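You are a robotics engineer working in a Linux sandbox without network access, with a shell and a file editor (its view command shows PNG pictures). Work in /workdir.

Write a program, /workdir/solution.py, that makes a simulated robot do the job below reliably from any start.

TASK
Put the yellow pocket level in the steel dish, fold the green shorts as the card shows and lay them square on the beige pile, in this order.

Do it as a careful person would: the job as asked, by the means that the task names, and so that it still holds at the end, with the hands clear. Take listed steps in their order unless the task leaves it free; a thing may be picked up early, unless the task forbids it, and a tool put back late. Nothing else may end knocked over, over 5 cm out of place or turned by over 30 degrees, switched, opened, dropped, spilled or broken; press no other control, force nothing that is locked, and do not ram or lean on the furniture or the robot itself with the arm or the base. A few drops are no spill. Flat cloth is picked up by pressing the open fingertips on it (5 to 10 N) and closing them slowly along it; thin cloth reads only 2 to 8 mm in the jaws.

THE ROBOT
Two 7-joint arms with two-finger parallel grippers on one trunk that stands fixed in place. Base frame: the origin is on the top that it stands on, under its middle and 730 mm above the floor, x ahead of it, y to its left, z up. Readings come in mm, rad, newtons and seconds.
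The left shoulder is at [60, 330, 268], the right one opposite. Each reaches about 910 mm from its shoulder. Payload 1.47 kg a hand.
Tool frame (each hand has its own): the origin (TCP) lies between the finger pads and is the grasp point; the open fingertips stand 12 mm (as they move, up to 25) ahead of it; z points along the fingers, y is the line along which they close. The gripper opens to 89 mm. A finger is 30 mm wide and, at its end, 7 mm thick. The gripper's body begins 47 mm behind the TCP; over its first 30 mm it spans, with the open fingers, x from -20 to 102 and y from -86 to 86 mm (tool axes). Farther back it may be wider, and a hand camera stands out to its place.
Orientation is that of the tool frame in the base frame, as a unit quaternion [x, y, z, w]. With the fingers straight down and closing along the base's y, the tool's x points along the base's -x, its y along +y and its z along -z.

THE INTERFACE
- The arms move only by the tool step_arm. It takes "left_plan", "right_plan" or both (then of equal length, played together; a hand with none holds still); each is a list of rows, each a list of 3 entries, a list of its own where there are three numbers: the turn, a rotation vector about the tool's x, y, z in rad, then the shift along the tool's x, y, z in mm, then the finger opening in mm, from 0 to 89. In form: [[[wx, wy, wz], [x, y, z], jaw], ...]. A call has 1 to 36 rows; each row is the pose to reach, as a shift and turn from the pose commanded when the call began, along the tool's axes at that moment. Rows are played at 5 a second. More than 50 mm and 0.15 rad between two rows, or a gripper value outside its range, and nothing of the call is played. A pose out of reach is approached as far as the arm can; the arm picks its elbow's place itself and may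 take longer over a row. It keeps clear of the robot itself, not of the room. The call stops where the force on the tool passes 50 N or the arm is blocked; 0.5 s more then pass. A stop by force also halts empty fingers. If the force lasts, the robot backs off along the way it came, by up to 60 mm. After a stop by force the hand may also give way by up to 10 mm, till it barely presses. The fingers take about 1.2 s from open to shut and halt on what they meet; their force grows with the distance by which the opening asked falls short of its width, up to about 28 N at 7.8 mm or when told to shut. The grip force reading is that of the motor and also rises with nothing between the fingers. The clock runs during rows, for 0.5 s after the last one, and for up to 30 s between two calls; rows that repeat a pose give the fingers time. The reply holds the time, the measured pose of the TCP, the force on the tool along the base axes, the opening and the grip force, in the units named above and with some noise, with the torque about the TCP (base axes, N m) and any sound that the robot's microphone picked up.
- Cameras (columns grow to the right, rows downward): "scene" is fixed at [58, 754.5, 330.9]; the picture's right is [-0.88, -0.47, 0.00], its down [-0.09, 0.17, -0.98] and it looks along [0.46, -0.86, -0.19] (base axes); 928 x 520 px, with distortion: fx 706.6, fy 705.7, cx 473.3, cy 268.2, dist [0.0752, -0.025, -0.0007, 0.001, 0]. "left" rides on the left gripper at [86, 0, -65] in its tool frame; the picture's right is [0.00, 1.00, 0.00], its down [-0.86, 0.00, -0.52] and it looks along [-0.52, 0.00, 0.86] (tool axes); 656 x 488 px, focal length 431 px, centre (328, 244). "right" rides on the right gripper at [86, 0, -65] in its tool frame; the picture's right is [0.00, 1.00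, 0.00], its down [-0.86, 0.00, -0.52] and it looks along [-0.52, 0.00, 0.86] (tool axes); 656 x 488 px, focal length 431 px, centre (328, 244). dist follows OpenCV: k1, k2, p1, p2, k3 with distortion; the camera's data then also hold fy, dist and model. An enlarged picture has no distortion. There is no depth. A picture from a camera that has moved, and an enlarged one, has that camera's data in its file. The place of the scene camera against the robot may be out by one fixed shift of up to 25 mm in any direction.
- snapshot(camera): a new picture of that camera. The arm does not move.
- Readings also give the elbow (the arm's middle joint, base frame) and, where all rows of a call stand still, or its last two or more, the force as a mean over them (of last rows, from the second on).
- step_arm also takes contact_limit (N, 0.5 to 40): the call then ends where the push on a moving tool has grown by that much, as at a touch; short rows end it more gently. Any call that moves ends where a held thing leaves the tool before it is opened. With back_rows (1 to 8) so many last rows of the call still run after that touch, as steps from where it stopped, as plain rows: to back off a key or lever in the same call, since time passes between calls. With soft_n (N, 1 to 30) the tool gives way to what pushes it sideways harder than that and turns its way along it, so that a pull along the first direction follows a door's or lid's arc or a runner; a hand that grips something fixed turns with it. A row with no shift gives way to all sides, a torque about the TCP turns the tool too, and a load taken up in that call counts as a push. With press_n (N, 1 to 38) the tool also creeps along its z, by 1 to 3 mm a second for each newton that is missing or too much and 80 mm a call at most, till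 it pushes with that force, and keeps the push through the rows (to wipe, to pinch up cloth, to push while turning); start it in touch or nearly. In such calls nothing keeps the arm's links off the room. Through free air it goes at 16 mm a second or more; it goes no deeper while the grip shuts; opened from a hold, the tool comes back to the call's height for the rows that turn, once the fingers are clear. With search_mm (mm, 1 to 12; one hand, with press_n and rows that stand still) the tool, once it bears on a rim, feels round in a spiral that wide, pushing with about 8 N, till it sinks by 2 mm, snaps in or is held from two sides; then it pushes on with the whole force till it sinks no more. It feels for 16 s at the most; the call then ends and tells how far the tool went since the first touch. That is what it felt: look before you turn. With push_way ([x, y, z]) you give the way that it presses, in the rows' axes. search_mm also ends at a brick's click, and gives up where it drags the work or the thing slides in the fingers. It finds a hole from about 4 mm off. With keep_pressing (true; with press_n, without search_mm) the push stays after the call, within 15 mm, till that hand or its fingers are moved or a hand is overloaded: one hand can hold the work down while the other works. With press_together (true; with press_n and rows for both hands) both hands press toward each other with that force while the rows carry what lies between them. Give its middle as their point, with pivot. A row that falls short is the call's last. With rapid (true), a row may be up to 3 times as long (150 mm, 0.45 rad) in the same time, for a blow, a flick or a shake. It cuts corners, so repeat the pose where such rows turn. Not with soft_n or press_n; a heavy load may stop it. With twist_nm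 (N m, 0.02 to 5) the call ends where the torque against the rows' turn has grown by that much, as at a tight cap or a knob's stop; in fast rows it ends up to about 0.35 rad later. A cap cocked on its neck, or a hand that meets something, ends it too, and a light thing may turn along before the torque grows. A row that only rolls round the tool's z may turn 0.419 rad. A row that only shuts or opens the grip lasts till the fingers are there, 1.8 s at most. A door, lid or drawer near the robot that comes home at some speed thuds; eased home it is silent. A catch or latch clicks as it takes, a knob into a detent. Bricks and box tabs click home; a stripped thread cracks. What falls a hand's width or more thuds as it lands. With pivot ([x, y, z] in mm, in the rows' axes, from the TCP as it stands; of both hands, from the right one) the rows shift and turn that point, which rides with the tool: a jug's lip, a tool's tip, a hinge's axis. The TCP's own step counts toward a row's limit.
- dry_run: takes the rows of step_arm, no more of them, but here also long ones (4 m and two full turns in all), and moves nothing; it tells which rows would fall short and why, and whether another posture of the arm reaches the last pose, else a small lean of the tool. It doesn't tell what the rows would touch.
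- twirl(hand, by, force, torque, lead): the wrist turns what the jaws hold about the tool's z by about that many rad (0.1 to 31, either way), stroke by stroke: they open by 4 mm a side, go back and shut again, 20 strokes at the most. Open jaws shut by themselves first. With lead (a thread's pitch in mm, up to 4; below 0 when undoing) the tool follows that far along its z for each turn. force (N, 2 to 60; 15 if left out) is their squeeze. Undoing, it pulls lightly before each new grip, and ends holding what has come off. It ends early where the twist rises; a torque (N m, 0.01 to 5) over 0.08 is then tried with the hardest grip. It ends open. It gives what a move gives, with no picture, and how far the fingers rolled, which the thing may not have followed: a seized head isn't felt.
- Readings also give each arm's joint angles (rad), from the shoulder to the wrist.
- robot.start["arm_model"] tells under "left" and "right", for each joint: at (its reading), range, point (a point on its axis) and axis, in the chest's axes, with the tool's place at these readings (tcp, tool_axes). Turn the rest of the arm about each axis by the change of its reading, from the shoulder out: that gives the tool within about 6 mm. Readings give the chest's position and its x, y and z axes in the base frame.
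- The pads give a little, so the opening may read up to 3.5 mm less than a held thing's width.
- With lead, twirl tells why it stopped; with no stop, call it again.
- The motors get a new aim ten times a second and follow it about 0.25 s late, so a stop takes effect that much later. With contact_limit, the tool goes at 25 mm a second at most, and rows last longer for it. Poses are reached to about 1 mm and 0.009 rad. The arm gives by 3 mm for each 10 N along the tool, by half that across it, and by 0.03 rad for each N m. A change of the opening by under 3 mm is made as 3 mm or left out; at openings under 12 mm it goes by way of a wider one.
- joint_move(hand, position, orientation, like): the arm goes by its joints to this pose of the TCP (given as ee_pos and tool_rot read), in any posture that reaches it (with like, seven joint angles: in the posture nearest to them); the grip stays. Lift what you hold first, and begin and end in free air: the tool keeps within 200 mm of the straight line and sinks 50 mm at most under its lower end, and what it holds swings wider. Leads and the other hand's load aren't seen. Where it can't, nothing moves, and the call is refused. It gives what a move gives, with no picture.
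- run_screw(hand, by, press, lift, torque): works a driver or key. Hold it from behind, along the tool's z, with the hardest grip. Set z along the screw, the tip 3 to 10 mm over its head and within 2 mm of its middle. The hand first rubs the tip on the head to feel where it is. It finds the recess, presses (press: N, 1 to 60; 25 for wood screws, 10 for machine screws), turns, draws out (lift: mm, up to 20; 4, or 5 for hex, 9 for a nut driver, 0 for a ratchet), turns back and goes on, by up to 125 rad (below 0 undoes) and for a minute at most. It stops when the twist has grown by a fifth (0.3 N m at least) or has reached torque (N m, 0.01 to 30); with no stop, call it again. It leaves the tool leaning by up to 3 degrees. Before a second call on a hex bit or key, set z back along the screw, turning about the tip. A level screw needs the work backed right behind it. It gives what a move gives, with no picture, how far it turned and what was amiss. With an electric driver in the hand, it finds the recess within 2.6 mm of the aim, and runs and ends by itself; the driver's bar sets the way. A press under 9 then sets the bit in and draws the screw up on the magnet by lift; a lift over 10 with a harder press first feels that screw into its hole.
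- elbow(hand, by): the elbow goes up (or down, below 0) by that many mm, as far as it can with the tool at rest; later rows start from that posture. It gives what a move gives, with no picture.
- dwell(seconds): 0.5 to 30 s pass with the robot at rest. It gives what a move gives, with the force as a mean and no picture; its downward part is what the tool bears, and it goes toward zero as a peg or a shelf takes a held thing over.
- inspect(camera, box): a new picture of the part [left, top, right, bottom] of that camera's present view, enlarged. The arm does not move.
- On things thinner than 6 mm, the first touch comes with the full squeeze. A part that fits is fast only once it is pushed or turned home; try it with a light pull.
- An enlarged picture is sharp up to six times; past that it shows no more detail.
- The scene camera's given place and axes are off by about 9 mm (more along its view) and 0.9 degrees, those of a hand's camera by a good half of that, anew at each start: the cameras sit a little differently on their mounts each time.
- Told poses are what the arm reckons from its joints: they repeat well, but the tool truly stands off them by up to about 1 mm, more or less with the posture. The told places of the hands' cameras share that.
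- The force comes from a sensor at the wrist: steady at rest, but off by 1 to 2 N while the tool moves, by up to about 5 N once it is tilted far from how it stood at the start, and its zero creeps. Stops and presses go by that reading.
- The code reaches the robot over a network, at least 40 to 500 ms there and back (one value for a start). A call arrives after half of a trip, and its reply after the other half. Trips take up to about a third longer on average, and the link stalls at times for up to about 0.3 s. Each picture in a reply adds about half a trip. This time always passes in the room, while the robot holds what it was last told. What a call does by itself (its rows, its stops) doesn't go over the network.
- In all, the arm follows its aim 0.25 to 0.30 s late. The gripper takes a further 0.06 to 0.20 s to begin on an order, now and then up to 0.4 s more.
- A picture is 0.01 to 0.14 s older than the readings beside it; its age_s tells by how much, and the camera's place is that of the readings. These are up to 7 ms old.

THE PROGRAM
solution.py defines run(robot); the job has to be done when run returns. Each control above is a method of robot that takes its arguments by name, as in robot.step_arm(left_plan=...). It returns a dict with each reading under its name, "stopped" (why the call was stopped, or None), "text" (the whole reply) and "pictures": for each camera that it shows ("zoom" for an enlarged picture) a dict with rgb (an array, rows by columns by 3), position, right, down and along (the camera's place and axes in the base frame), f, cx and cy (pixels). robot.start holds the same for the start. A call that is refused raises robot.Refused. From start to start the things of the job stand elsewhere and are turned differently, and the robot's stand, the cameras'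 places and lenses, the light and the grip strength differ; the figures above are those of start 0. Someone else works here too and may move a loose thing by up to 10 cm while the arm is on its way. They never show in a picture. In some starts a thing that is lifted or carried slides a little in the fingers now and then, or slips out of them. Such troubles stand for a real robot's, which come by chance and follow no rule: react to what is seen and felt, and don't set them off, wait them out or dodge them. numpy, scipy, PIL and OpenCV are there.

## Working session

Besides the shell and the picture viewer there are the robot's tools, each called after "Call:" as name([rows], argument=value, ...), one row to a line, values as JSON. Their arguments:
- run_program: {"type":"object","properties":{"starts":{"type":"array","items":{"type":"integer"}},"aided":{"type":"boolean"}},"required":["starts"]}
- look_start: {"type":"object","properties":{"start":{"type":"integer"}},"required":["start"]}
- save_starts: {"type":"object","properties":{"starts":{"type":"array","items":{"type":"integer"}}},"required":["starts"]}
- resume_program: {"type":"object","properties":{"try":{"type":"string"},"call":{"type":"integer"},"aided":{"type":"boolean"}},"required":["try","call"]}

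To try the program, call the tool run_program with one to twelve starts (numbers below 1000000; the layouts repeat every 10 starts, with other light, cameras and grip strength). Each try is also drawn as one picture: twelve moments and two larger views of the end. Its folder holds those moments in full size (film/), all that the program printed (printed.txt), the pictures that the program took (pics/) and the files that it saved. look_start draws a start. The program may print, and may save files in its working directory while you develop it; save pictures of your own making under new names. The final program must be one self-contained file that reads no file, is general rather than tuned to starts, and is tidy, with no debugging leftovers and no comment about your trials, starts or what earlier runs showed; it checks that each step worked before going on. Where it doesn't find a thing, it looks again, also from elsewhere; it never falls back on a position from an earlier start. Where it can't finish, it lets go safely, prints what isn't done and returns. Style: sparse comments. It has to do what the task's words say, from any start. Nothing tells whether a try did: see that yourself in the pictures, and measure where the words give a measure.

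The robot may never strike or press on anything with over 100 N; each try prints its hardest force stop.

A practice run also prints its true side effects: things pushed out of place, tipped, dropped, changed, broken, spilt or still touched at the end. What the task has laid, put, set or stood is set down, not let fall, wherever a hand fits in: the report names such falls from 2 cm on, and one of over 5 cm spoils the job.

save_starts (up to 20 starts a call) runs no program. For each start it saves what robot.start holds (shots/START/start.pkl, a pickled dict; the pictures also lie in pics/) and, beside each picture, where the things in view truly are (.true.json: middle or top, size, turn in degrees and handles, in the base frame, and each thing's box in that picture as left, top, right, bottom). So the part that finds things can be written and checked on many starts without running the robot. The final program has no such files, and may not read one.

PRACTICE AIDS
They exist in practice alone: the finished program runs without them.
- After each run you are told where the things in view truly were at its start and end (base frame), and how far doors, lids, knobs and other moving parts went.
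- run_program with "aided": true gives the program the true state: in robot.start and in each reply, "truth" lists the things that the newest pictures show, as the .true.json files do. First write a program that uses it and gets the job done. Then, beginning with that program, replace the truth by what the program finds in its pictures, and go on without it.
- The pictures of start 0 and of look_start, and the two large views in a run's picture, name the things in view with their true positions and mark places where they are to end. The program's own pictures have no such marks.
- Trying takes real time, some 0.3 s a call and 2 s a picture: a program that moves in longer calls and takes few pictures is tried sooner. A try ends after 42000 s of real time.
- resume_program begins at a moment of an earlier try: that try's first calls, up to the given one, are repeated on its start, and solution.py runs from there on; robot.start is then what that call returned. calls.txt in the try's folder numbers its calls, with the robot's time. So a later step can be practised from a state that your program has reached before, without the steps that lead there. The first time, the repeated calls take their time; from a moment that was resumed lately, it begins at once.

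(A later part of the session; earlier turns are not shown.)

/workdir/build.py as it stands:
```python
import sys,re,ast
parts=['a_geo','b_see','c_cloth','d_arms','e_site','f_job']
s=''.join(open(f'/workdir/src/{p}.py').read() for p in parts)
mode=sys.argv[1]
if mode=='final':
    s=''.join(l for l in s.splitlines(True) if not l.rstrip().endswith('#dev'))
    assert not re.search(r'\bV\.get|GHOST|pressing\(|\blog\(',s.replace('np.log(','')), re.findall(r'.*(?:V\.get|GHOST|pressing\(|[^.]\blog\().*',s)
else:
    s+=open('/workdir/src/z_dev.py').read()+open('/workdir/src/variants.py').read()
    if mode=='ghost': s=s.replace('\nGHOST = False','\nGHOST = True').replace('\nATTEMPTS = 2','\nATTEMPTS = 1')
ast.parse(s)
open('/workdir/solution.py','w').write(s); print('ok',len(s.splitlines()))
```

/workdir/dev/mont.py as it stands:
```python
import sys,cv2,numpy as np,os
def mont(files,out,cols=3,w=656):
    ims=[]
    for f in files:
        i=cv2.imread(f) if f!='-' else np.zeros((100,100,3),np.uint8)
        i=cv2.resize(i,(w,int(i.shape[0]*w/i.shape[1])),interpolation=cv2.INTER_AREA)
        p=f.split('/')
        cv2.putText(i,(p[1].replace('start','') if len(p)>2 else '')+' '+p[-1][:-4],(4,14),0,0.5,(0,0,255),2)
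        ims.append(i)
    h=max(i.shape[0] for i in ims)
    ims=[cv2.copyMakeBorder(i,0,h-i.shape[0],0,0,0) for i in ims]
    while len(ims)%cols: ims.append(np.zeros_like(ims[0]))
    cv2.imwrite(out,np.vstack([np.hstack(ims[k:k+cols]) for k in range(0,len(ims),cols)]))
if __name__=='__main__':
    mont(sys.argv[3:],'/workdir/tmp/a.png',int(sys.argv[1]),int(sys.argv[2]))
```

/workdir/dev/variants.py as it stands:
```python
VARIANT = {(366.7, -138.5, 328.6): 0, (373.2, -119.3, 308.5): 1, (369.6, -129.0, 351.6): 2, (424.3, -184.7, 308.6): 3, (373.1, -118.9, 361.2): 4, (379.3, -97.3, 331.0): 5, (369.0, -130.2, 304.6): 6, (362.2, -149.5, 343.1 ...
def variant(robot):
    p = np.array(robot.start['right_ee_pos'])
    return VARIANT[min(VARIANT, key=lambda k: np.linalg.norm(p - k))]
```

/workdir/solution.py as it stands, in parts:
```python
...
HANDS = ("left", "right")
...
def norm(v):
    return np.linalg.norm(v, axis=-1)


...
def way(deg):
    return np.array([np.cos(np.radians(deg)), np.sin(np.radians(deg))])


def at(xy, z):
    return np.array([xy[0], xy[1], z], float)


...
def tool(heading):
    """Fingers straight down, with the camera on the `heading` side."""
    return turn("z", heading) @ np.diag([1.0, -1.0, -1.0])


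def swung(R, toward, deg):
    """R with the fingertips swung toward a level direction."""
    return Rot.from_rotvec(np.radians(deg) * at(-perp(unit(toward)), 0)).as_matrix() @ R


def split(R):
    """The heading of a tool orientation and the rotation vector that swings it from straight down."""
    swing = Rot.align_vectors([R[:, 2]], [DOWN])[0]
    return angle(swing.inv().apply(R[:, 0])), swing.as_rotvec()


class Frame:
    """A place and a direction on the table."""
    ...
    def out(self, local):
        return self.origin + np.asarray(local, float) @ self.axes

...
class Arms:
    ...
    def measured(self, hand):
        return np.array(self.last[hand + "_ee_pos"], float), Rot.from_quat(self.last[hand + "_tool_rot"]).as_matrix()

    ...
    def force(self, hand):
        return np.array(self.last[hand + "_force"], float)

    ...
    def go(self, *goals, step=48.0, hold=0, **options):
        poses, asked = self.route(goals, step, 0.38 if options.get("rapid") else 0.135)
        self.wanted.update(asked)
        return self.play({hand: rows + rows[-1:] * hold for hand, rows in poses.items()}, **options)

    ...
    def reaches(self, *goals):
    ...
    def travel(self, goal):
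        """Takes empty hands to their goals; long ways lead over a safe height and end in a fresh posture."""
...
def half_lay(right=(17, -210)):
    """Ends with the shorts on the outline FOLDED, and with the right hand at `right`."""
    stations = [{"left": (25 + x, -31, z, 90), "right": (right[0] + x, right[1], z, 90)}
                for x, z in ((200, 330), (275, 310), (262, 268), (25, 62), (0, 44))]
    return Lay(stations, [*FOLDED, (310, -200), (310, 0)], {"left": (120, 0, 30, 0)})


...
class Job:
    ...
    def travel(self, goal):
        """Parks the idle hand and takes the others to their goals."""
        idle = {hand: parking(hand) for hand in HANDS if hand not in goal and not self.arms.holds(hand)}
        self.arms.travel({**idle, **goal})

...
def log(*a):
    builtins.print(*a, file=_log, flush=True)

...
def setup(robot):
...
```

```bash
cd /workdir; grep -h -i "clear\|itself" runs/0[12]*/log.txt | cut -c1-260 | sed 's/[0-9]\+/N/g' | sort | uniq -c | sort -rn | head -8; cat > tmp/e30.py <<'EOF'

def run(robot):
    setup(robot)
    job = Job(robot); A = job.arms
    start = {"left": (np.array([430., 380, 350]), tool(90), 10), "right": (np.array([450., 170, 350]), tool(90), 10)}
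    for x, y, yaw, lean in ((260, 240, 10, 0), (230, 290, 5, 0), (215, 340, 0, 0), (200, 415, -4, 0), (195, 430, -14, 0), (232, 425, -8, 0), (279, 417, 17, 0), (200, 290, 0, 20), (190, 460, 20, 0), (200, 415, -4, 40), (180, 240, 5, 0)):
        job.travel(start)
        f = Frame(np.array([x, y]) - Frame((0, 0), yaw).out([27, -235]), yaw)
        lay = half_lay((27, -235))
        goals = [{h: (at(f.out(s[:2]), s[2] + 32), swung(tool(yaw + 90), way(yaw + 100), lean if h == "right" else 0)) for h, s in st.items()} for st in lay.stations]
        log("CASE", x, y, yaw, lean, "dry", A.reaches(*goals))
        for part in (goals[:2], goals[2:]):
            ok = A.go(*part, step=40, hold=1)
            log("  ", ok, *["| %s err %.0f lean %.0f F%s q%s elbow %s" % (h[0], norm(A.measured(h)[0] - part[-1][h][0]), np.degrees(norm(split(A.measured(h)[1])[1])), A.force(h).round(), np.degrees(A.last[h + "_joint angles"]).round().astype(int).tolist(), np.round(A.last[h + "_elbow"]).astype(int).tolist()) for h in HANDS], "t=%.1f" % A.last["time_s"])
        if (x, y) in ((200, 415), (215, 340)): robot.snapshot(camera="scene")
        A.go(goals[0], step=48)
EOF
python3 build.py dev && cat tmp/e30.py >> solution.py
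```

```text
     11 left N -N -N lean N | left hand would fall short: row N, N, N, N, N, N (row N: the arm would meet the other arm; short by N.N mm and N.N rad; no clear posture reaches the last pose from here)
      9    ?? left hand would fall short: row N, N, N (row N: the arm would meet the robot's body; short by N.N mm and N.N rad; no clear posture reaches the last pose from here)
      6    ?? right hand would fall short: row N, N, N (row N: the arm would meet the robot's body; short by N.N mm and N.N rad; no clear posture reaches the last pose from here)
      5 right N -N -N lean N | right hand would fall short: row N, N, N, N (row N: the arm would meet the robot's body; short by N.N mm and N.N rad; no clear posture reaches the last pose from here)
      5 left N -N N lean N | left hand would fall short: row N, N, N, N, N, N (row N: the arm would meet the other arm; short by N.N mm and N.N rad; no clear posture reaches the last pose from here)
      5    ?? right hand would fall short: row N, N (row N: the arm would meet the robot's body; short by N.N mm and N.N rad; no clear posture reaches the last pose from here)
      4 right N -N N lean N | right hand would fall short: row N, N, N, N (row N: the arm would meet the robot's body; short by N.N mm and N.N rad; no clear posture reaches the last pose from here)
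      4 left N -N N lean N | left hand would fall short: row N, N, N, N, N (row N: the arm would meet the other arm; short by N.N mm and N.N rad; no clear posture reaches the last pose from here; it does with the tool turned by [-N.N, -N.N, N.N] rad about 
ok 1515
```

Call:
run_program(starts=[0], aided=true)

```text
start 0: the program crashed; ended at 102 s after 49 calls; force stops 0; side effects: none; picture: runs/031_start0/film.png
truly, at the start (base frame, mm): yellow pocket level middle [279.0, -401.0, 16.0], turned 145.0 degrees; steel dish top [407.0, -601.0, 4.0], turned -113.0 degrees; green work shorts middle [326.0, -117.0, 27.0], its own corners (two of the hem, then the upper outer ends) [[300.0, -87.0, 1.0], [252.0, -182.0, 1.0], [446.0, -187.0, 2.0], [377.0, -58.0, 1.0]], the middle of its top edge [436.0, -36.0, 1.0], 24% lying open; folding card middle [612.0, 145.0, 130.0], turned -95.0 degrees; folded beige shorts middle [345.0, 255.0, 24.0], turned -95.0 degrees; folded beige shorts middle [325.0, 249.0, 8.0], turned -97.0 degrees
truly, at the end (base frame, mm): yellow pocket level middle [279.0, -401.0, 16.0], turned 145.0 degrees; green work shorts middle [326.0, -117.0, 27.0], its own corners (two of the hem, then the upper outer ends) [[300.0, -87.0, 1.0], [252.0, -182.0, 1.0], [446.0, -187.0, 2.0], [377.0, -58.0, 1.0]], the middle of its top edge [436.0, -36.0, 1.0], 24% lying open; folded beige shorts middle [345.0, 255.0, 24.0], turned -95.0 degrees; folded beige shorts middle [325.0, 249.0, 8.0], turned -97.0 degrees; folding card middle [612.0, 145.0, 130.0], turned -95.0 degrees
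Traceback (most recent call last):
  File "solution.py", line 1531, in run
    A.go(goals[0], step=48)
    ~~~~^^^^^^^^^^^^^^^^^^^
  File "solution.py", line 564, in go
    return self.play({hand: rows + rows[-1:] * hold for hand, rows in poses.items()}, **options)
           ~~~~~~~~~^^^^^^^^^^^^^^^^^^^^^^^^^^^^^^^^^^^^^^^^^^^^^^^^^^^^^^^^^^^^^^^^^^^^^^^^^^^^
  File "solution.py", line 515, in play
    self.last = self.robot.step_arm(**self.plans(part), **options)
                ~~~~~~~~~~~~~~~~~~~^^^^^^^^^^^^^^^^^^^^^^^^^^^^^^^
Refused: row 1 steps farther than a row can; nothing moved
```

```bash
cd /workdir; grep -v "^   q" runs/031*/log.txt | cut -c1-330
```

```text
variant {}
CASE 260 240 10 0 dry True
   True | l err 2 lean 0 F[-0. -0. -0.] q[-15, -3, -5, 102, 0, 82, 80] elbow [94, 344, 563] | r err 1 lean 32 F[-0.  0. -1.] q[50, 43, 6, 50, -5, 56, -46] elbow [209, -145, 448] t=13.3
   True | l err 2 lean 3 F[ 0.  0. -0.] q[-26, -43, -12, 178, -11, 48, 73] elbow [-92, 270, 517] | r err 1 lean 0 F[-0.  0. -0.] q[65, 35, 6, 94, -5, 51, -27] elbow [143, -135, 477] t=16.4
CASE 230 290 5 0 dry True
   True | l err 2 lean 0 F[-0. -0. -0.] q[-16, -3, -8, 102, 0, 82, 71] elbow [94, 347, 563] | r err 1 lean 33 F[-0.  0. -1.] q[54, 44, 3, 48, -2, 55, -39] elbow [199, -134, 443] t=23.7
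   True | l err 1 lean 0 F[-0.  0.  0.] q[-33, -39, -20, 176, -19, 43, 60] elbow [-71, 267, 528] | r err 1 lean 0 F[-0.  0.  0.] q[70, 43, 6, 81, -5, 56, -18] elbow [135, -103, 446] t=27.6
   !! refused jump left [430. 380. 350.]
CASE 215 340 0 0 dry True
   True | l err 1 lean 1 F[-0.  0.  0.] q[-14, 0, -12, 98, 1, 82, 63] elbow [109, 354, 561] | r err 1 lean 36 F[-0.  0. -1.] q[56, 45, 3, 48, -2, 52, -32] elbow [195, -125, 437] t=36.5
   True | l err 2 lean 0 F[ 0. -0.  0.] q[-33, -26, -26, 168, -19, 37, 48] elbow [-26, 302, 551] | r err 1 lean 0 F[-0.  0.  0.] q[74, 54, 5, 61, -4, 65, -11] elbow [129, -70, 396] t=40.4
   !! refused jump left [430. 380. 350.]
CASE 200 415 -4 0 dry True
   True | l err 1 lean 0 F[ 0. -0.  0.] q[-18, 5, -15, 93, 1, 82, 53] elbow [127, 366, 556] | r err 2 lean 47 F[-0. -0. -2.] q[59, 49, 3, 49, -3, 36, -25] elbow [189, -111, 423] t=50.3
   True | l err 1 lean 0 F[-0. -0.  1.] q[3, -27, -70, 155, -40, 42, 53] elbow [-54, 385, 537] | r err 3 lean 12 F[ 0.  0. -0.] q[78, 62, 4, 50, -4, 56, -5] elbow [117, -52, 359] t=54.3
   !! refused jump left [430. 380. 350.]
CASE 195 430 -14 0 dry True
   True | l err 1 lean 0 F[-0. -0.  0.] q[-13, 5, -15, 92, 1, 83, 48] elbow [133, 361, 555] | r err 2 lean 37 F[ 0.  0. -1.] q[59, 45, 2, 48, -2, 49, -15] elbow [185, -119, 437] t=65.7
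   True | l err 1 lean 0 F[0. 0. 0.] q[1, -13, -62, 152, -19, 35, 32] elbow [20, 377, 559] | r err 2 lean 16 F[ 0. -0. -0.] q[73, 65, 15, 48, -17, 53, 10] elbow [131, -52, 348] t=69.8
   !! refused jump left [430. 380. 350.]
CASE 232 425 -8 0 dry True
   True | l err 1 lean 0 F[0. 0. 0.] q[-16, 13, -15, 83, 3, 85, 51] elbow [167, 375, 542] | r err 1 lean 49 F[-0.  0. -1.] q[57, 49, 2, 49, -3, 33, -23] elbow [197, -113, 419] t=80.3
   True | l err 2 lean 0 F[ 0. -0.  0.] q[-23, -6, -34, 151, -6, 34, 30] elbow [59, 362, 564] | r err 1 lean 16 F[ 0.  0. -0.] q[76, 63, 3, 50, -4, 51, -3] elbow [128, -53, 354] t=83.8
   !! refused jump left [430. 380. 350.]
   ?? right hand would fall short: row 3, 4, 5, 6 (row 3: the arm is stretched; short by 72.0 mm and 0.122 rad; another posture of the arm reaches the last pose)
CASE 279 417 17 0 dry False
   !! None right hand out of reach, approached as far as the arm can: row 9 (row 9: the arm is stretched; short by 20.0 mm and 0.017 rad)
   False | l err 89 lean 0 F[ 0. -0.  0.] q[-22, -2, -19, 97, -1, 85, 65] elbow [92, 362, 562] | r err 106 lean 50 F[ 0.  0. -2.] q[61, 62, 5, 24, -6, 44, -41] elbow [195, -81, 360] t=94.3
   !! None right hand out of reach, approached as far as the arm can: row 35 (row 35: the arm is stretched; short by 3.0 mm and 0.017 rad)
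   False | l err 341 lean 0 F[ 0. -0. -0.] q[-23, 7, -20, 93, 2, 81, 63] elbow [129, 378, 553] | r err 337 lean 73 F[ 0.  0. -2.] q[60, 76, 3, 21, -3, 10, -45] elbow [205, -71, 289] t=102.1
```

```bash
cd /workdir; python3 dev/mont.py 5 380 runs/029_start143/k*.png - - runs/029_start145/k*.png - - - ; for s in 143 145; do echo == $s; grep -v "^   q\|touch\|dish score\|pile miss" runs/029_start$s/log.txt | sed -n '/k01A/,$p' | cut -c1-200; done
```

```text
== 143
== k01A t=61.4 real=151 area 55703
      T green work s centre=[294,156,27] own_corners=[[269,187,1],[220,92,1],[413,85,2],[346,215,1]] top_z=98 lies_open=0.24
   corner right [437.1  82.5] -> [438.5  78.3] 116
   pinched t=76.6 real=319 | r [416, 97, 30] g8.7 F[-2.6, -0.1, 8.6]
   place [215. -15.] 8 cost 0.5
   carried t=84.6 real=526 | r [260, -341, 298] g8.4 F[-0.3, 0.5, -1.1]
== k02T t=87.7 real=594 area 68317
      T green work s centre=[222,-183,68] own_corners=[[190,25,1],[200,-171,1],[294,-362,249],[304,-224,37]] top_z=294 lies_open=0.3
   corner left [200.8  97.9] -> [186.3 104. ] 98
   pinched t=99.7 real=909 | l [194, 74, 30] g10.8 F[-1.6, -0.8, 9.5] | r [260, -341, 298] g8.4 F[-0.5, 0.8, -1.1]
   place [515. -30.] -16 cost 3.4
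   carried t=103.5 real=1043 | l [297, 282, 517] g7.5 F[-0.4, -0.8, -1.0] | r [164, -178, 517] g8.1 F[0.0, 0.7, -0.9]
      T green work s centre=[228,34,351] own_corners=[[317,306,422],[154,-67,64],[193,-201,470],[299,16,284]] top_z=524 lies_open=0.22
   carried t=105.0 real=1076 | l [205, 292, 497] g7.5 F[0.0, -0.3, -0.9] | r [82, -139, 497] g8.1 F[-0.4, 0.3, -0.9]
   carried t=109.2 real=1176 | l [580, 202, 72] g7.2 F[-0.3, 0.3, 0.2] | r [448, -263, 73] g8.1 F[-0.2, -0.3, 0.1]
== k03B t=115.4 real=1386 area 132470
      T green work s centre=[454,-33,16] own_corners=[[570,205,1],[142,-68,18],[494,-302,3],[546,-68,4]] top_z=80 lies_open=0.54
   corner right [145.2 -67.3] -> [135.4 -69.5] 109
   pinched t=126.0 real=1716 | l [580, 202, 72] g7.2 F[-0.4, 0.4, 0.1] | r [165, -66, 29] g6.3 F[-0.6, 0.6, 7.8]
   place [140.  60.] 0 cost 0.8
   carried t=130.0 real=1830 | l [399, 300, 537] g7.5 F[0.0, -0.5, -1.3] | r [401, -179, 536] g3.9 F[-0.6, 0.3, -0.7]
      T green work s centre=[404,88,328] own_corners=[[405,337,441],[395,-199,529],[414,-48,90],[474,209,206]] top_z=545 lies_open=0.21
   carried t=132.2 real=1889 | l [588, 299, 503] g7.2 F[-0.4, -0.1, -1.0] | r [591, -180, 500] g3.9 F[-0.5, 0.2, -0.5]
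   carried t=136.5 real=1999 | l [219, 237, 87] g7.2 F[-0.4, 0.3, 0.3] | r [219, -118, 86] g3.9 F[-0.1, -0.1, 0.3]
== k04H t=146.4 real=2076 area 124436
      T green work s centre=[326,87,16] own_corners=[[221,286,19],[154,-146,5],[488,-45,1],[461,268,18]] top_z=96 lies_open=0.53
   corner right [528.3 -46.5] -> [522.2 -68. ] 124
   corner left [457.4 290.9] -> [460.6 294.1] 93
   pinched t=162.1 real=2395 | l [434, 264, 29] g9.6 F[-0.5, -0.8, 6.4] | r [492, -48, 31] g10.8 F[0.6, -0.1, 8.4]
   place [560.  15.] 0 cost 2.8
   carried t=166.1 real=2518 | l [311, 167, 557] g8.4 F[0.2, 0.1, -1.2] | r [312, -132, 557] g9.3 F[-0.4, 0.7, -1.1]
   carried t=167.1 real=2555 | l [312, 172, 557] g8.4 F[-0.3, -0.6, -0.9] | r [312, -138, 557] g9.3 F[-0.6, 0.2, -1.1]
   carried t=168.2 real=2596 | l [311, 178, 556] g8.4 F[-0.2, -0.4, -1.2] | r [312, -144, 557] g9.3 F[-0.6, 0.6, -1.5]
   carried t=169.2 real=2635 | l [311, 184, 557] g8.4 F[-0.5, -0.7, -0.7] | r [311, -149, 557] g9.3 F[-0.4, 0.5, -1.5]
      T green work s centre=[305,7,367] own_corners=[[270,212,111],[285,-238,169],[311,-147,533],[314,179,533]] top_z=562 lies_open=0.13
   carried t=171.5 real=2723 | l [101, 183, 502] g8.4 F[0.1, -0.6, -0.6] | r [102, -151, 503] g9.3 F[-0.5, 0.8, -1.5]
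   carried t=175.7 real=2887 | l [560, 183, 32] g8.7 F[-0.8, -1.0, 3.7] | r [559, -152, 33] g9.6 F[-2.1, 0.3, 7.0]
== k05C t=185.4 real=3011 area 180809
      T green work s centre=[398,10,11] own_corners=[[155,217,2],[208,-245,8],[553,-149,13],[572,176,6]] top_z=47 lies_open=0.76
   corner right [ 593.5 -116.8] -> [ 580.8 -138.3] 156
   pinched t=197.7 real=3242 | r [558, -129, 31] g9.6 F[0.2, 0.6, 7.8]
   place [215. -15.] 8 cost 0.5
   carried t=208.2 real=3526 | r [260, -342, 298] g6.3 F[-0.4, 0.2, -1.0]
== k06T t=211.2 real=3611 area 66602
      T green work s centre=[228,-249,80] own_corners=[[124,-1,2],[325,-158,20],[261,-343,271],[184,-202,35]] top_z=296 lies_open=0.32
   corner left [122.1  12.3] -> [119.7  13.8] 112
   pinched t=223.2 real=3965 | l [127, -18, 28] g6.0 F[1.2, -1.2, 8.3] | r [260, -341, 298] g6.3 F[-0.5, 0.2, -1.1]
   place [515. -30.] -16 cost 3.4
   carried t=227.2 real=4094 | l [295, 265, 516] g3.9 F[-0.8, -0.6, -0.9] | r [170, -160, 517] g6.3 F[0.2, 1.0, -1.2]
   carried t=228.2 real=4133 | l [300, 283, 516] g3.9 F[-0.7, -1.5, -0.8] | r [166, -178, 516] g6.3 F[0.3, 1.6, -1.4]
      T green work s centre=[221,0,379] own_corners=[[302,296,498],[199,-159,104],[167,-178,488],[260,79,420]] top_z=524 lies_open=0.27
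   carried t=229.7 real=4195 | l [210, 293, 497] g3.9 F[-0.9, -1.0, -0.7] | r [83, -139, 497] g6.3 F[-0.1, 1.1, -1.3]
   carried t=233.8 real=4357 | l [580, 205, 68] g3.9 F[-0.4, -0.2, 0.2] | r [447, -262, 71] g6.3 F[-0.7, 0.2, 0.3]
== k07B t=240.3 real=4581 area 100538
      T green work s centre=[455,-70,17] own_corners=[[583,218,50],[243,-193,2],[422,-277,28],[511,10,28]] top_z=76 lies_open=0.43
   corner right [ 226.6 -191.3] -> [ 223.6 -197.5] 117
   pinched t=258.6 real=5233 | l [580, 205, 68] g3.9 F[-0.3, -0.2, 0.1] | r [244, -174, 30] g0.0 F[-0.1, -0.2, 8.2]
   pinched t=278.2 real=5958 | l [580, 205, 68] g3.9 F[-0.5, -0.3, -0.3] | r [244, -175, 32] g6.3 F[0.8, 1.2, 9.3]
   place [140.  60.] 0 cost 0.8
   carried t=281.9 real=6093 | l [402, 301, 535] g3.9 F[-0.2, -1.0, -0.9] | r [399, -182, 534] g5.1 F[-0.4, 0.7, -1.1]
      T green work s centre=[404,43,303] own_corners=[[401,314,517],[396,-201,502],[411,-141,112],[437,182,102]] top_z=543 lies_open=0.17
   carried t=284.2 real=6160 | l [593, 302, 498] g3.9 F[-0.3, -1.0, -1.1] | r [588, -182, 498] g5.1 F[-0.2, 0.8, -1.0]
   carried t=288.4 real=6270 | l [218, 239, 86] g3.9 F[-0.2, -0.2, 0.3] | r [216, -118, 86] g5.1 F[-0.2, -0.3, 0.3]
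== k08H t=296.9 real=6345 area 152126
      T green work s centre=[336,44,11] own_corners=[[147,206,1],[159,-117,1],[525,-141,6],[515,191,5]] top_z=60 lies_open=0.64
TROUBLE time limit
== k09A t=299.0 real=6352 area 152060
      T green work s centre=[336,44,11] own_corners=[[147,206,1],[159,-117,1],[525,-141,6],[515,191,5]] top_z=60 lies_open=0.64
TROUBLE time limit
END the shorts are not folded neatly on the pile
== 145
== k01A t=73.7 real=190 area 56160
      T green work s centre=[339,148,27] own_corners=[[314,179,1],[264,85,1],[458,76,2],[392,206,1]] top_z=97 lies_open=0.24
   corner right [482.7  73.2] -> [484.5  73.3] 115
   pinched t=90.2 real=459 | r [465, 93, 29] g4.5 F[0.8, 0.5, 7.2]
   place [ 350. -210.] 0 cost 0.2
   carried t=98.3 real=665 | r [351, -540, 302] g4.0 F[-0.2, 0.3, -1.1]
== k02T t=101.4 real=742 area 69622
      T green work s centre=[329,-388,68] own_corners=[[330,-163,1],[324,-385,2],[371,-577,262],[445,-437,19]] top_z=292 lies_open=0.32
   corner left [ 303.9 -112.8] -> [ 291.4 -102.2] 99
   pinched t=115.6 real=1135 | l [301, -131, 30] g8.0 F[-0.2, -1.7, 7.3] | r [351, -539, 302] g4.0 F[-0.3, 0.2, -1.3]
   place [590. -60.] 0 cost 0.0
   carried t=120.1 real=1288 | l [296, 178, 518] g4.0 F[-0.2, -1.0, -1.1] | r [296, -297, 519] g4.0 F[-0.1, 0.5, -1.6]
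      T green work s centre=[293,-88,354] own_corners=[[314,161,440],[240,-209,68],[319,-325,479],[373,-86,286]] top_z=518 lies_open=0.24
   carried t=122.1 real=1357 | l [206, 163, 497] g4.0 F[0.2, -1.0, -0.9] | r [206, -283, 499] g4.0 F[0.1, 0.4, -1.5]
   carried t=126.2 real=1496 | l [591, 183, 72] g4.0 F[-0.3, -0.4, 0.2] | r [590, -302, 74] g4.0 F[-0.3, -0.2, 0.0]
== k03B t=133.3 real=1716 area 130104
      T green work s centre=[533,-89,16] own_corners=[[611,167,4],[247,-232,4],[601,-343,28],[653,-95,2]] top_z=78 lies_open=0.56
   corner right [ 246.6 -238.8] -> [ 244.8 -243.2] 89
   pinched t=151.7 real=2298 | l [590, 182, 72] g4.0 F[-0.3, -0.2, 0.2] | r [274, -230, 26] g4.5 F[0.2, 0.4, 5.9]
   place [110.  45.] -8 cost 3.2
   carried t=156.2 real=2433 | l [402, 245, 538] g4.0 F[-0.1, -0.7, -1.4] | r [335, -228, 536] g4.5 F[-0.3, 0.2, -1.4]
      T green work s centre=[377,32,327] own_corners=[[412,232,457],[326,-242,502],[415,-113,92],[455,199,205]] top_z=538 lies_open=0.22
   carried t=159.0 real=2524 | l [591, 217, 502] g4.0 F[-0.2, -0.6, -1.2] | r [523, -256, 499] g4.5 F[-0.2, 0.1, -1.2]
   carried t=163.4 real=2713 | l [213, 210, 88] g4.0 F[-0.1, -0.3, 0.2] | r [163, -140, 87] g4.0 F[-0.3, -0.4, 0.0]
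== k04H t=172.4 real=2848 area 129753
      T green work s centre=[304,44,21] own_corners=[[245,204,25],[125,-131,24],[462,-114,1],[428,219,4]] top_z=98 lies_open=0.54
   corner right [ 492.1 -112.3] -> [ 488.2 -120.1] 143
   corner left [416.2 236.2] -> [404.  245.5] 151
   pinched t=192.5 real=3380 | l [390, 218, 30] g6.4 F[1.8, 0.5, 7.8] | r [470, -95, 29] g9.6 F[-0.6, 0.0, 7.4]
   place [560. -30.] -8 cost 5.3
   carried t=196.6 real=3500 | l [336, 153, 556] g4.0 F[-0.1, -0.4, -1.0] | r [292, -143, 556] g8.0 F[0.1, -0.4, -1.3]
   carried t=197.8 real=3526 | l [337, 158, 556] g4.0 F[-0.3, -0.5, -1.1] | r [291, -149, 556] g8.0 F[-0.1, 0.3, -1.1]
   carried t=198.9 real=3556 | l [337, 164, 556] g4.0 F[-0.1, -0.7, -0.9] | r [290, -155, 557] g8.0 F[-0.1, 0.5, -1.1]
   carried t=200.1 real=3589 | l [338, 170, 556] g4.0 F[-0.1, -1.0, -1.0] | r [290, -161, 556] g8.0 F[-0.4, 0.7, -1.3]
      T green work s centre=[306,-6,370] own_corners=[[316,169,154],[228,-239,137],[289,-169,527],[343,154,502]] top_z=566 lies_open=0.13
   carried t=202.8 real=3663 | l [129, 199, 502] g4.0 F[-0.2, -1.1, -0.7] | r [81, -132, 502] g8.0 F[-0.3, 0.6, -1.1]
   carried t=207.3 real=3806 | l [582, 136, 33] g4.5 F[-1.9, -0.5, 9.3] | r [535, -198, 31] g8.3 F[-0.8, 0.5, 2.3]
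== k05C t=218.8 real=3934 area 186565
      T green work s centre=[400,-18,10] own_corners=[[231,196,5],[125,-240,3],[533,-203,2],[570,117,2]] top_z=45 lies_open=0.79
   corner right [594.5 154.3] -> [599.7 150.3] 134
   corner left [228.  249.5] -> [221.5 254.4] 86
   pinched t=240.6 real=4429 | l [247, 233, 28] g4.8 F[0.6, -1.0, 7.7] | r [570, 143, 27] g6.4 F[-2.2, -0.4, 7.3]
   place [560. -30.] -8 cost 5.3
   carried t=246.3 real=4609 | l [334, 152, 555] g4.8 F[0.2, -0.7, -0.2] | r [290, -143, 553] g4.5 F[-0.2, 0.2, -1.7]
   carried t=247.5 real=4636 | l [335, 159, 556] g4.8 F[0.0, -0.6, -0.6] | r [289, -148, 553] g4.5 F[-0.3, 0.1, -2.0]
   carried t=248.6 real=4659 | l [335, 164, 555] g4.8 F[-0.2, -0.8, -0.7] | r [289, -155, 554] g4.5 F[-0.2, 0.5, -1.8]
   carried t=249.8 real=4682 | l [336, 169, 555] g4.8 F[0.2, -0.9, -0.6] | r [287, -160, 553] g4.5 F[-0.2, 0.5, -1.9]
      T green work s centre=[297,-74,323] own_corners=[[333,185,514],[233,-16,3],[261,-252,209],[303,-175,514]] top_z=561 lies_open=0.16
   carried t=252.5 real=4743 | l [128, 200, 502] g4.8 F[-0.2, -0.6, -0.6] | r [79, -130, 498] g4.5 F[-0.2, 0.2, -1.8]
   carried t=256.9 real=4905 | l [581, 136, 29] g4.8 F[0.0, -0.7, 2.7] | r [535, -196, 28] g4.5 F[-1.6, 0.4, 3.1]
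== k06C t=266.5 real=5000 area 151557
      T green work s centre=[363,-84,13] own_corners=[[555,158,5],[245,-20,4],[213,-233,3],[514,-217,1]] top_z=58 lies_open=0.64
   corner left [608.   95.8] -> [608. 102.] 155
   pinched t=279.4 real=5208 | l [584, 98, 27] g10.4 F[-1.1, 0.9, 8.8]
   place [290. 210.] -8 cost 0.1
   carried t=290.7 real=5497 | l [337, 538, 298] g2.9 F[-0.2, -0.4, -1.0]
== k07T t=294.6 real=5601 area 80975
      T green work s centre=[297,285,57] own_corners=[[343,548,232],[311,105,2],[168,115,11],[230,267,26]] top_z=283 lies_open=0.34
TROUBLE time limit
   place [440.  30.] -40 cost 3.7
   carried t=304.9 real=5941 | l [362, 96, 77] g2.9 F[0.0, 0.2, 0.4]
== k08A t=312.3 real=6044 area 51199
      T green work s centre=[284,195,24] own_corners=[[368,127,32],[311,105,2],[168,114,11],[224,259,18]] top_z=92 lies_open=0.25
TROUBLE time limit
END the shorts are not folded neatly on the pile
```

View /workdir/tmp/a.png

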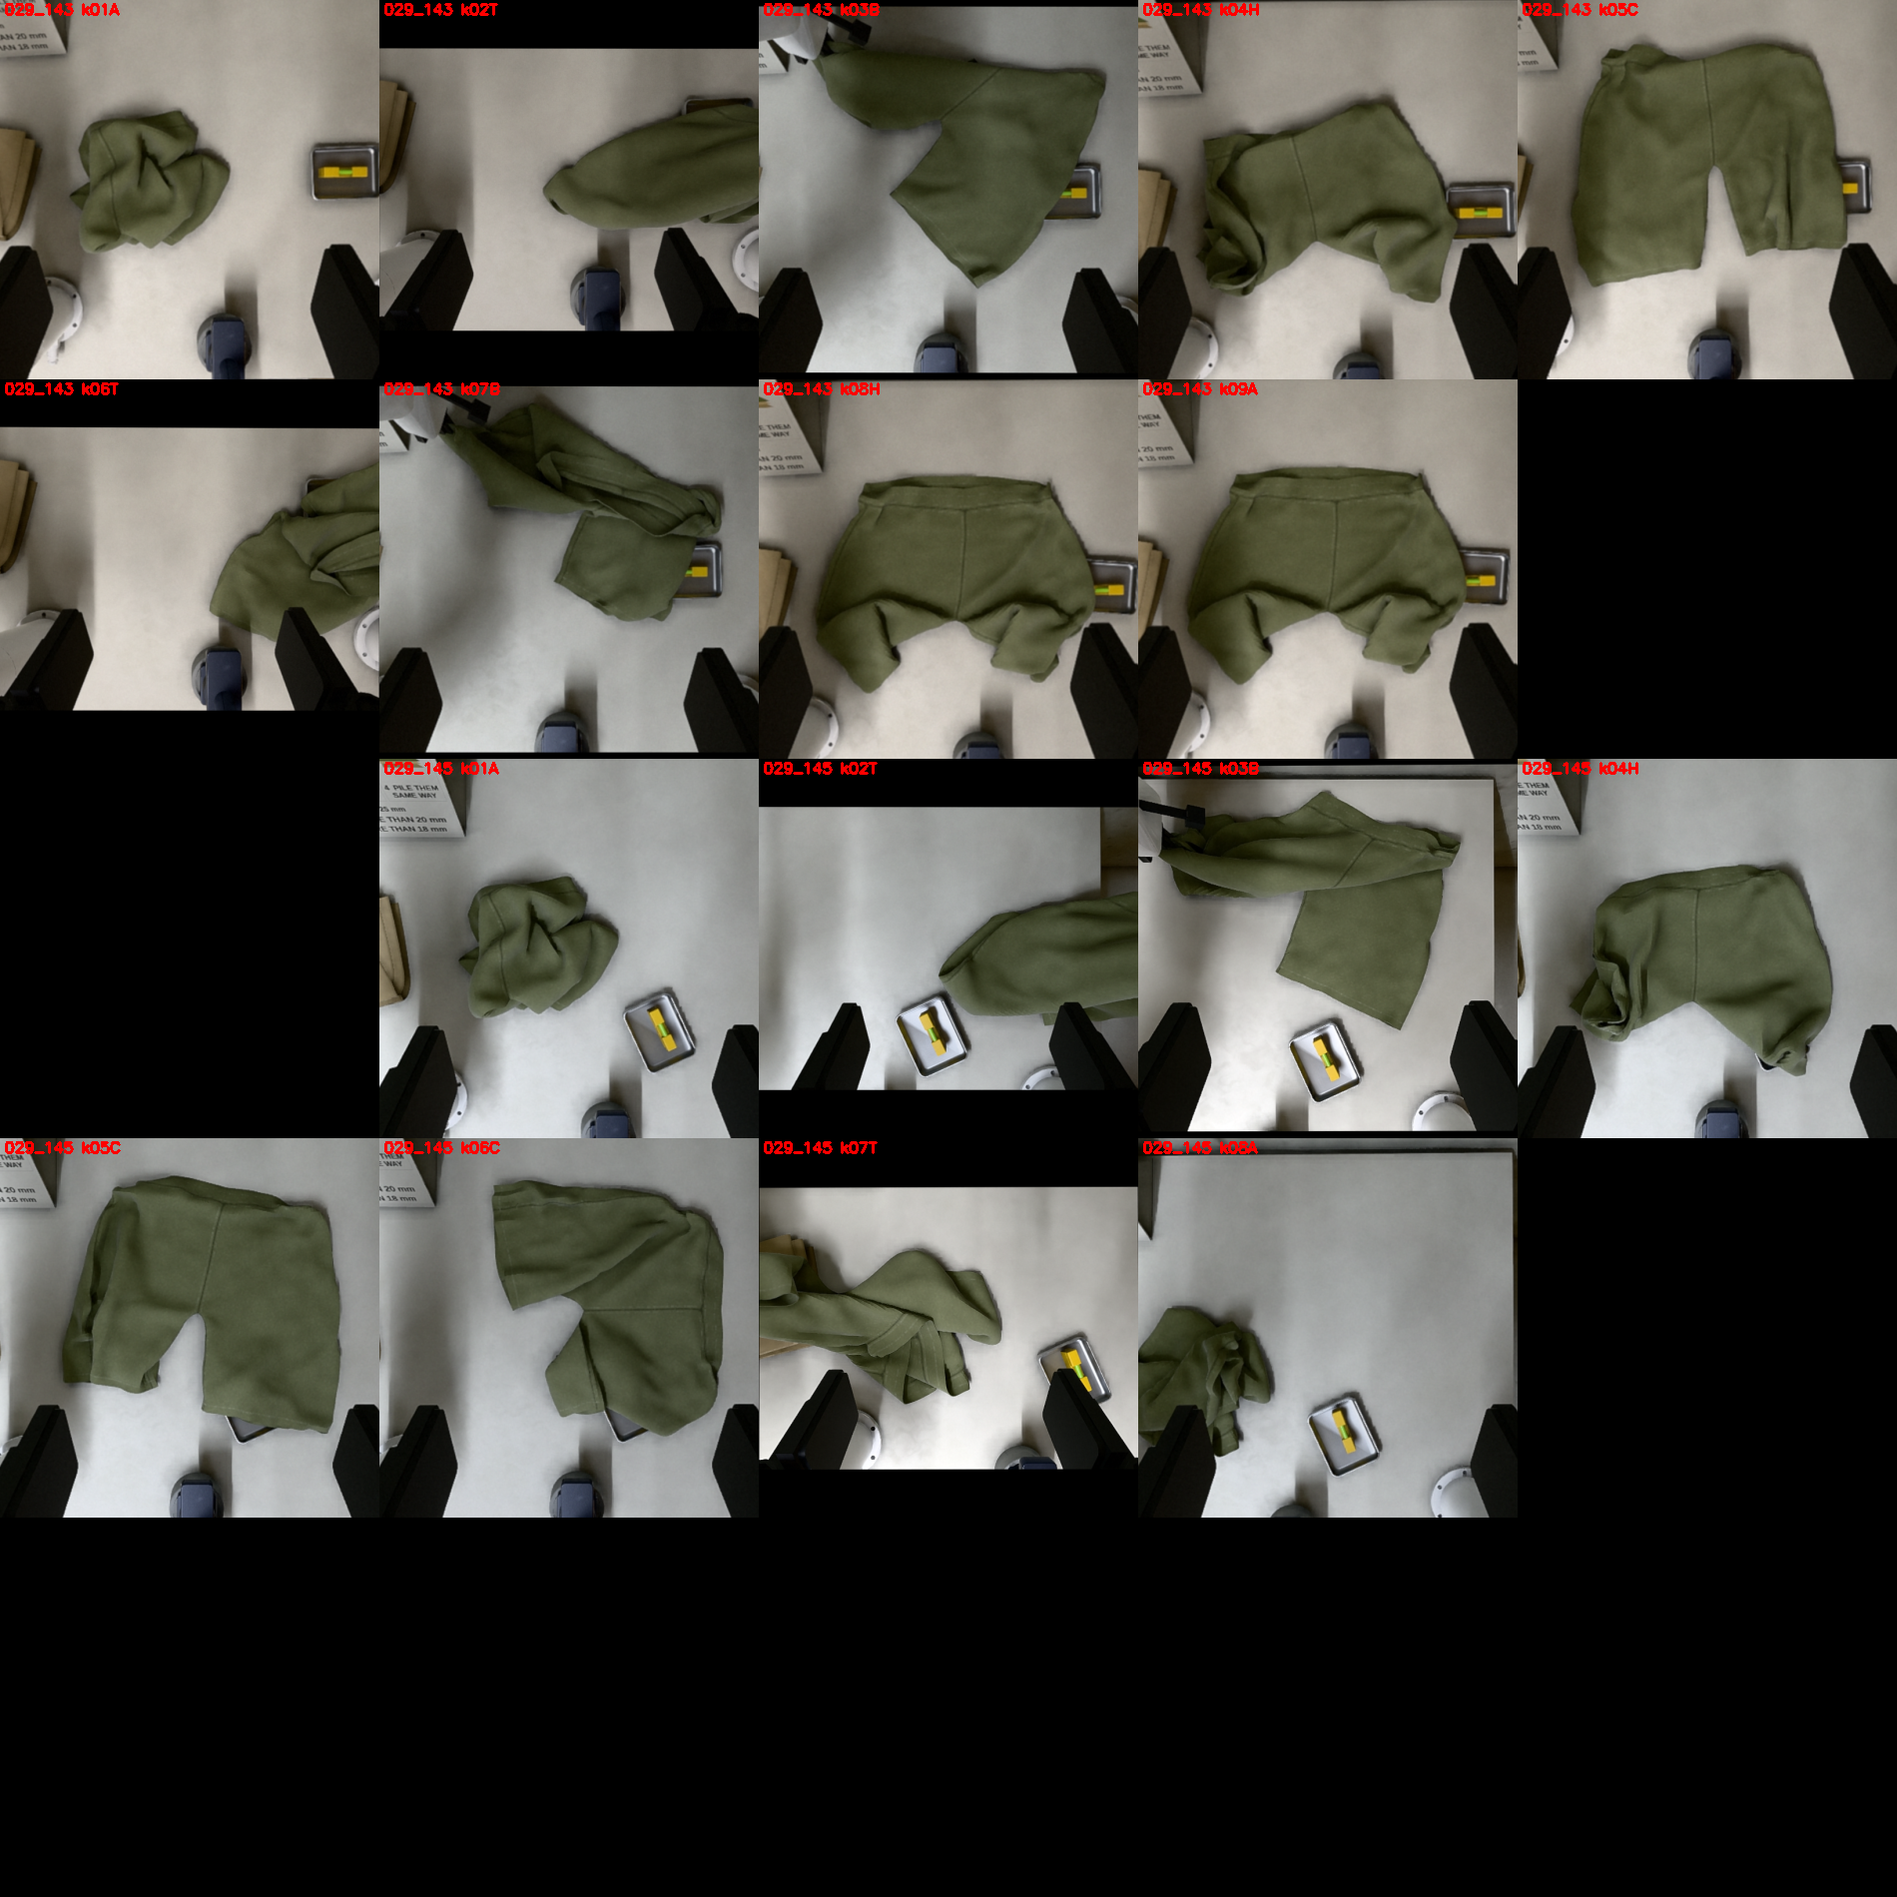

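```bash
cd /workdir; python3 dev/mont.py 6 320 $(for s in 140 142 144 147 148 149 153 154 146 141; do ls runs/029_start$s/k*.png | head -5; echo runs/029_start$s/$(ls runs/029_start$s | grep '^k' | sed -n 6p); done | head -36); cp tmp/a.png tmp/b.png; python3 dev/mont.py 7 270 runs/029_start153/k0[1-6]*.png - runs/029_start154/k*.png runs/029_start146/k*.png runs/029_start141/k0*.png runs/029_start141/k1[01]*.png;  for s in 154 146; do echo == $s; grep -v "^   q\|touch\|dish score\|pile miss" runs/029_start$s/log.txt | sed -n '/k01A/,$p' | cut -c1-170; done
```

```text
== 154
== k01A t=91.3 real=215 area 59969
      T green work s centre=[293,217,27] own_corners=[[263,243,1],[228,143,1],[420,162,2],[336,282,1]] top_z=97 lies_open=0.24
   corner right [451.7 157.4] -> [448.2 156.9] 116
   pinched t=110.7 real=493 | r [423, 176, 31] g7.6 F[-0.9, 0.1, 7.7]
   place [ 230. -210.] 8 cost 0.5
   carried t=122.4 real=773 | r [274, -537, 300] g3.6 F[-0.6, 0.2, -1.4]
== k02T t=126.0 real=869 area 52945
      T green work s centre=[248,-453,53] own_corners=[[215,-237,1],[248,-544,-150],[297,-582,248],[347,-488,5]] top_z=294 lies_open=0.26
   !! None left hand out of reach, approached as far as the arm can: row 1 (row 1: the arm would meet the other arm; short by 24.0 mm and 0.0 rad)
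   corner left [ 147.4 -209.8] -> [ 137.4 -195.7] 97
   pinched t=147.8 real=1468 | l [157, -220, 30] g4.3 F[0.6, -0.8, 8.4] | r [274, -537, 301] g3.6 F[-0.3, 0.4, -1.5]
   place [500. -60.] -16 cost 2.5
   carried t=153.3 real=1653 | l [277, 228, 518] g4.1 F[0.2, -1.0, -1.0] | r [156, -184, 518] g3.6 F[-0.3, 0.7, -1.4]
   carried t=154.7 real=1694 | l [282, 246, 518] g4.1 F[-0.1, -1.2, -0.6] | r [149, -204, 519] g3.6 F[0.0, 1.4, -1.1]
      T green work s centre=[208,-8,362] own_corners=[[306,190,459],[127,-97,73],[163,-235,460],[273,-21,288]] top_z=519 lies_open=0.21
   carried t=157.2 real=1765 | l [192, 262, 498] g4.1 F[-0.3, -1.0, -1.1] | r [66, -168, 498] g3.6 F[0.1, 0.8, -1.2]
   carried t=161.6 real=1910 | l [564, 169, 73] g4.1 F[-0.1, -0.5, 0.2] | r [434, -290, 75] g3.6 F[-0.4, 0.9, 0.2]
== k03B t=169.5 real=2214 area 127038
      T green work s centre=[454,-77,19] own_corners=[[579,116,8],[158,-106,18],[471,-332,2],[559,-99,1]] top_z=76 lies_open=0.53
   corner right [ 156.3 -110.9] -> [ 146.4 -114.7] 80
   pinched t=186.4 real=2861 | l [564, 169, 73] g4.1 F[-0.1, -0.2, -0.1] | r [176, -116, 30] g4.1 F[1.1, -1.2, 5.8]
   place [140.  75.] 0 cost 1.4
   carried t=191.0 real=3054 | l [401, 312, 539] g4.1 F[0.0, -0.4, -1.5] | r [400, -166, 536] g4.1 F[-0.2, 0.8, -1.1]
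      T green work s centre=[400,101,328] own_corners=[[440,276,477],[398,-185,533],[407,-27,87],[476,244,214]] top_z=543 lies_open=0.16
   carried t=194.2 real=3193 | l [591, 312, 504] g4.1 F[0.0, -0.4, -1.3] | r [589, -168, 501] g4.1 F[-0.3, 1.1, -0.8]
   carried t=198.8 real=3339 | l [220, 253, 89] g4.1 F[0.3, -0.3, 0.4] | r [219, -102, 87] g4.1 F[-0.4, 0.3, 0.2]
== k04H t=208.8 real=3434 area 133936
      T green work s centre=[317,97,13] own_corners=[[252,233,22],[149,-120,12],[456,-37,2],[440,306,19]] top_z=45 lies_open=0.53
   corner right [512.5 -52.5] -> [494.6 -52. ] 139
   pinched t=225.9 real=3594 | r [471, -36, 30] g6.9 F[-0.6, 1.3, 7.8]
   place [ 230. -210.] 8 cost 0.5
   carried t=238.4 real=3957 | r [275, -537, 300] g5.2 F[-0.3, 0.1, -2.0]
TROUBLE the shorts are not where they should be
   place [470. 165.] 24 cost 1.0
   carried t=254.9 real=4486 | r [378, 123, 75] g5.2 F[-0.1, 0.3, 0.4]
== k05A t=264.4 real=4587 area 68769
      T green work s centre=[251,12,23] own_corners=[[166,-284,29],[229,94,2],[396,123,15],[169,51,3]] top_z=72 lies_open=0.28
   corner right [423.8 154.2] -> [422.2 166.3] 78
   pinched t=283.7 real=4885 | r [406, 148, 32] g7.6 F[-0.7, 0.4, 8.5]
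   place [ 230. -210.] 8 cost 0.5
   carried t=295.6 real=5303 | r [275, -538, 299] g6.0 F[-0.3, 0.5, -1.4]
== k06T t=299.0 real=5430 area 46752
      T green work s centre=[241,-420,80] own_corners=[[174,-128,2],[277,-572,-61],[271,-526,261],[322,-454,-23]] top_z=312 lies_open=0.22
TROUBLE time limit
   place [470. 165.] 24 cost 1.0
   carried t=312.2 real=5860 | r [378, 122, 75] g5.6 F[0.1, -0.1, 0.2]
END the shorts are not folded neatly on the pile
== 146
== k01A t=70.6 real=167 area 56006
      T green work s centre=[302,158,27] own_corners=[[271,183,1],[240,81,1],[432,109,2],[342,224,1]] top_z=97 lies_open=0.24
   corner right [456.5 109.2] -> [457.5 108.7] 116
   pinched t=90.1 real=442 | r [435, 125, 30] g6.0 F[-0.4, -0.8, 7.4]
   place [230. -60.] 8 cost 0.4
   carried t=98.7 real=659 | r [277, -388, 298] g3.3 F[0.0, 0.3, -1.3]
== k02T t=102.0 real=755 area 65352
      T green work s centre=[236,-242,74] own_corners=[[210,-39,1],[186,-205,11],[296,-427,235],[360,-257,19]] top_z=292 lies_open=0.29
   corner left [165.2  13.8] -> [166.4  20.3] 88
   pinched t=115.5 real=1159 | l [175, -10, 29] g4.8 F[1.5, 0.3, 7.7] | r [277, -388, 298] g3.3 F[0.0, 0.5, -1.3]
   place [545.   0.] -8 cost 0.0
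   carried t=119.9 real=1313 | l [286, 275, 517] g4.5 F[0.1, -1.2, -1.7] | r [222, -194, 518] g3.3 F[0.2, 1.3, -1.2]
      T green work s centre=[253,21,368] own_corners=[[309,234,462],[207,-69,80],[229,-221,449],[337,23,305]] top_z=520 lies_open=0.21
   carried t=122.4 real=1392 | l [195, 275, 497] g4.5 F[0.3, -0.9, -1.5] | r [134, -170, 497] g3.3 F[0.4, 1.2, -1.5]
   carried t=126.7 real=1536 | l [576, 237, 70] g4.5 F[0.3, -0.5, -0.2] | r [512, -237, 72] g3.3 F[0.1, 0.4, -0.2]
== k03B t=134.1 real=1759 area 117976
      T green work s centre=[493,-13,18] own_corners=[[593,195,16],[214,-77,17],[526,-265,15],[616,-5,1]] top_z=76 lies_open=0.51
   corner right [210.3 -88.3] -> [206.5 -87.9] 75
   pinched t=147.0 real=2173 | l [576, 237, 71] g4.5 F[0.1, 0.1, -0.4] | r [236, -86, 29] g6.0 F[2.4, -0.3, 8.5]
   place [140.  30.] 0 cost 0.2
   carried t=151.3 real=2312 | l [399, 264, 536] g4.5 F[0.4, 0.2, -2.1] | r [400, -206, 535] g3.6 F[0.4, 0.4, -0.7]
   carried t=152.6 real=2350 | l [400, 268, 536] g4.5 F[0.3, -0.3, -1.9] | r [400, -211, 536] g3.6 F[-0.4, 0.4, -1.0]
      T green work s centre=[398,66,335] own_corners=[[424,241,480],[399,-226,518],[402,-54,91],[454,252,234]] top_z=540 lies_open=0.18
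   carried t=155.6 real=2431 | l [590, 268, 500] g4.5 F[0.3, -0.2, -1.9] | r [590, -211, 501] g3.3 F[-0.2, 0.5, -1.4]
   carried t=160.2 real=2603 | l [218, 207, 87] g4.5 F[0.7, 0.3, -0.3] | r [218, -147, 86] g3.3 F[-0.1, -0.3, 0.3]
== k04H t=169.4 real=2722 area 121028
      T green work s centre=[309,55,16] own_corners=[[261,193,27],[171,-137,18],[448,-61,2],[396,270,14]] top_z=88 lies_open=0.52
   corner right [504.2 -17.2] -> [499.1 -23.1] 173
   pinched t=187.0 real=3011 | r [474, -21, 31] g8.4 F[0.2, -0.2, 8.9]
   place [230. -60.] 8 cost 0.4
   carried t=198.0 real=3374 | r [275, -388, 297] g6.3 F[0.0, 0.1, -1.3]
== k05T t=201.3 real=3478 area 50173
      T green work s centre=[247,-306,87] own_corners=[[165,-130,2],[272,-245,11],[296,-399,243],[272,-253,66]] top_z=288 lies_open=0.25
   corner left [110.9 -82.5] -> [110.5 -79.7] 114
   pinched t=216.2 real=3931 | l [116, -109, 30] g9.9 F[1.2, -0.9, 6.6] | r [275, -388, 297] g6.3 F[0.0, 0.1, -1.2]
   place [545.   0.] -8 cost 0.0
   carried t=220.9 real=4077 | l [283, 247, 518] g9.6 F[0.3, -1.0, -1.2] | r [224, -166, 516] g6.3 F[0.3, 1.1, -1.3]
   carried t=222.2 real=4120 | l [286, 266, 518] g9.6 F[0.0, -2.2, -1.1] | r [221, -186, 516] g6.3 F[0.6, 2.2, -1.3]
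      T green work s centre=[241,-21,377] own_corners=[[248,262,438],[215,-147,93],[231,-200,456],[296,-8,281]] top_z=516 lies_open=0.16
   carried t=224.5 real=4204 | l [196, 275, 499] g9.6 F[0.6, -1.6, -1.4] | r [132, -170, 496] g6.3 F[0.8, 1.2, -1.2]
   carried t=228.8 real=4357 | l [577, 229, 72] g9.6 F[0.6, -1.3, -0.4] | r [512, -228, 71] g6.3 F[0.2, 0.8, 0.6]
== k06B t=236.5 real=4592 area 107872
      T green work s centre=[496,-52,18] own_corners=[[519,238,31],[292,-144,9],[542,-254,27],[551,-42,2]] top_z=71 lies_open=0.45
   corner right [ 258.2 -163.9] -> [ 252.2 -163.8] 104
   pinched t=251.0 real=4988 | l [577, 229, 72] g9.6 F[0.7, -0.2, -0.3] | r [280, -151, 27] g3.3 F[1.3, -1.0, 7.8]
   place [140.  30.] 0 cost 0.2
   carried t=255.3 real=5111 | l [401, 268, 538] g9.6 F[0.7, -0.6, -1.6] | r [404, -210, 535] g2.7 F[0.3, 0.2, -1.3]
      T green work s centre=[395,34,323] own_corners=[[365,260,455],[404,-196,517],[417,-114,106],[432,217,168]] top_z=541 lies_open=0.18
   carried t=258.3 real=5185 | l [592, 268, 502] g9.6 F[0.4, -0.5, -1.5] | r [593, -210, 498] g2.7 F[-0.1, 0.3, -1.2]
   carried t=262.8 real=5305 | l [220, 207, 88] g9.6 F[0.9, -0.3, 0.0] | r [218, -147, 87] g2.7 F[0.3, 0.0, -0.2]
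== k07H t=271.6 real=5393 area 146227
      T green work s centre=[320,22,12] own_corners=[[185,212,34],[176,-157,13],[474,-107,2],[448,221,9]] top_z=58 lies_open=0.61
TROUBLE time limit
== k08A t=274.5 real=5401 area 145911
      T green work s centre=[320,22,12] own_corners=[[185,212,34],[176,-157,13],[474,-107,2],[448,221,9]] top_z=58 lies_open=0.61
TROUBLE time limit
END the shorts are not folded neatly on the pile
```

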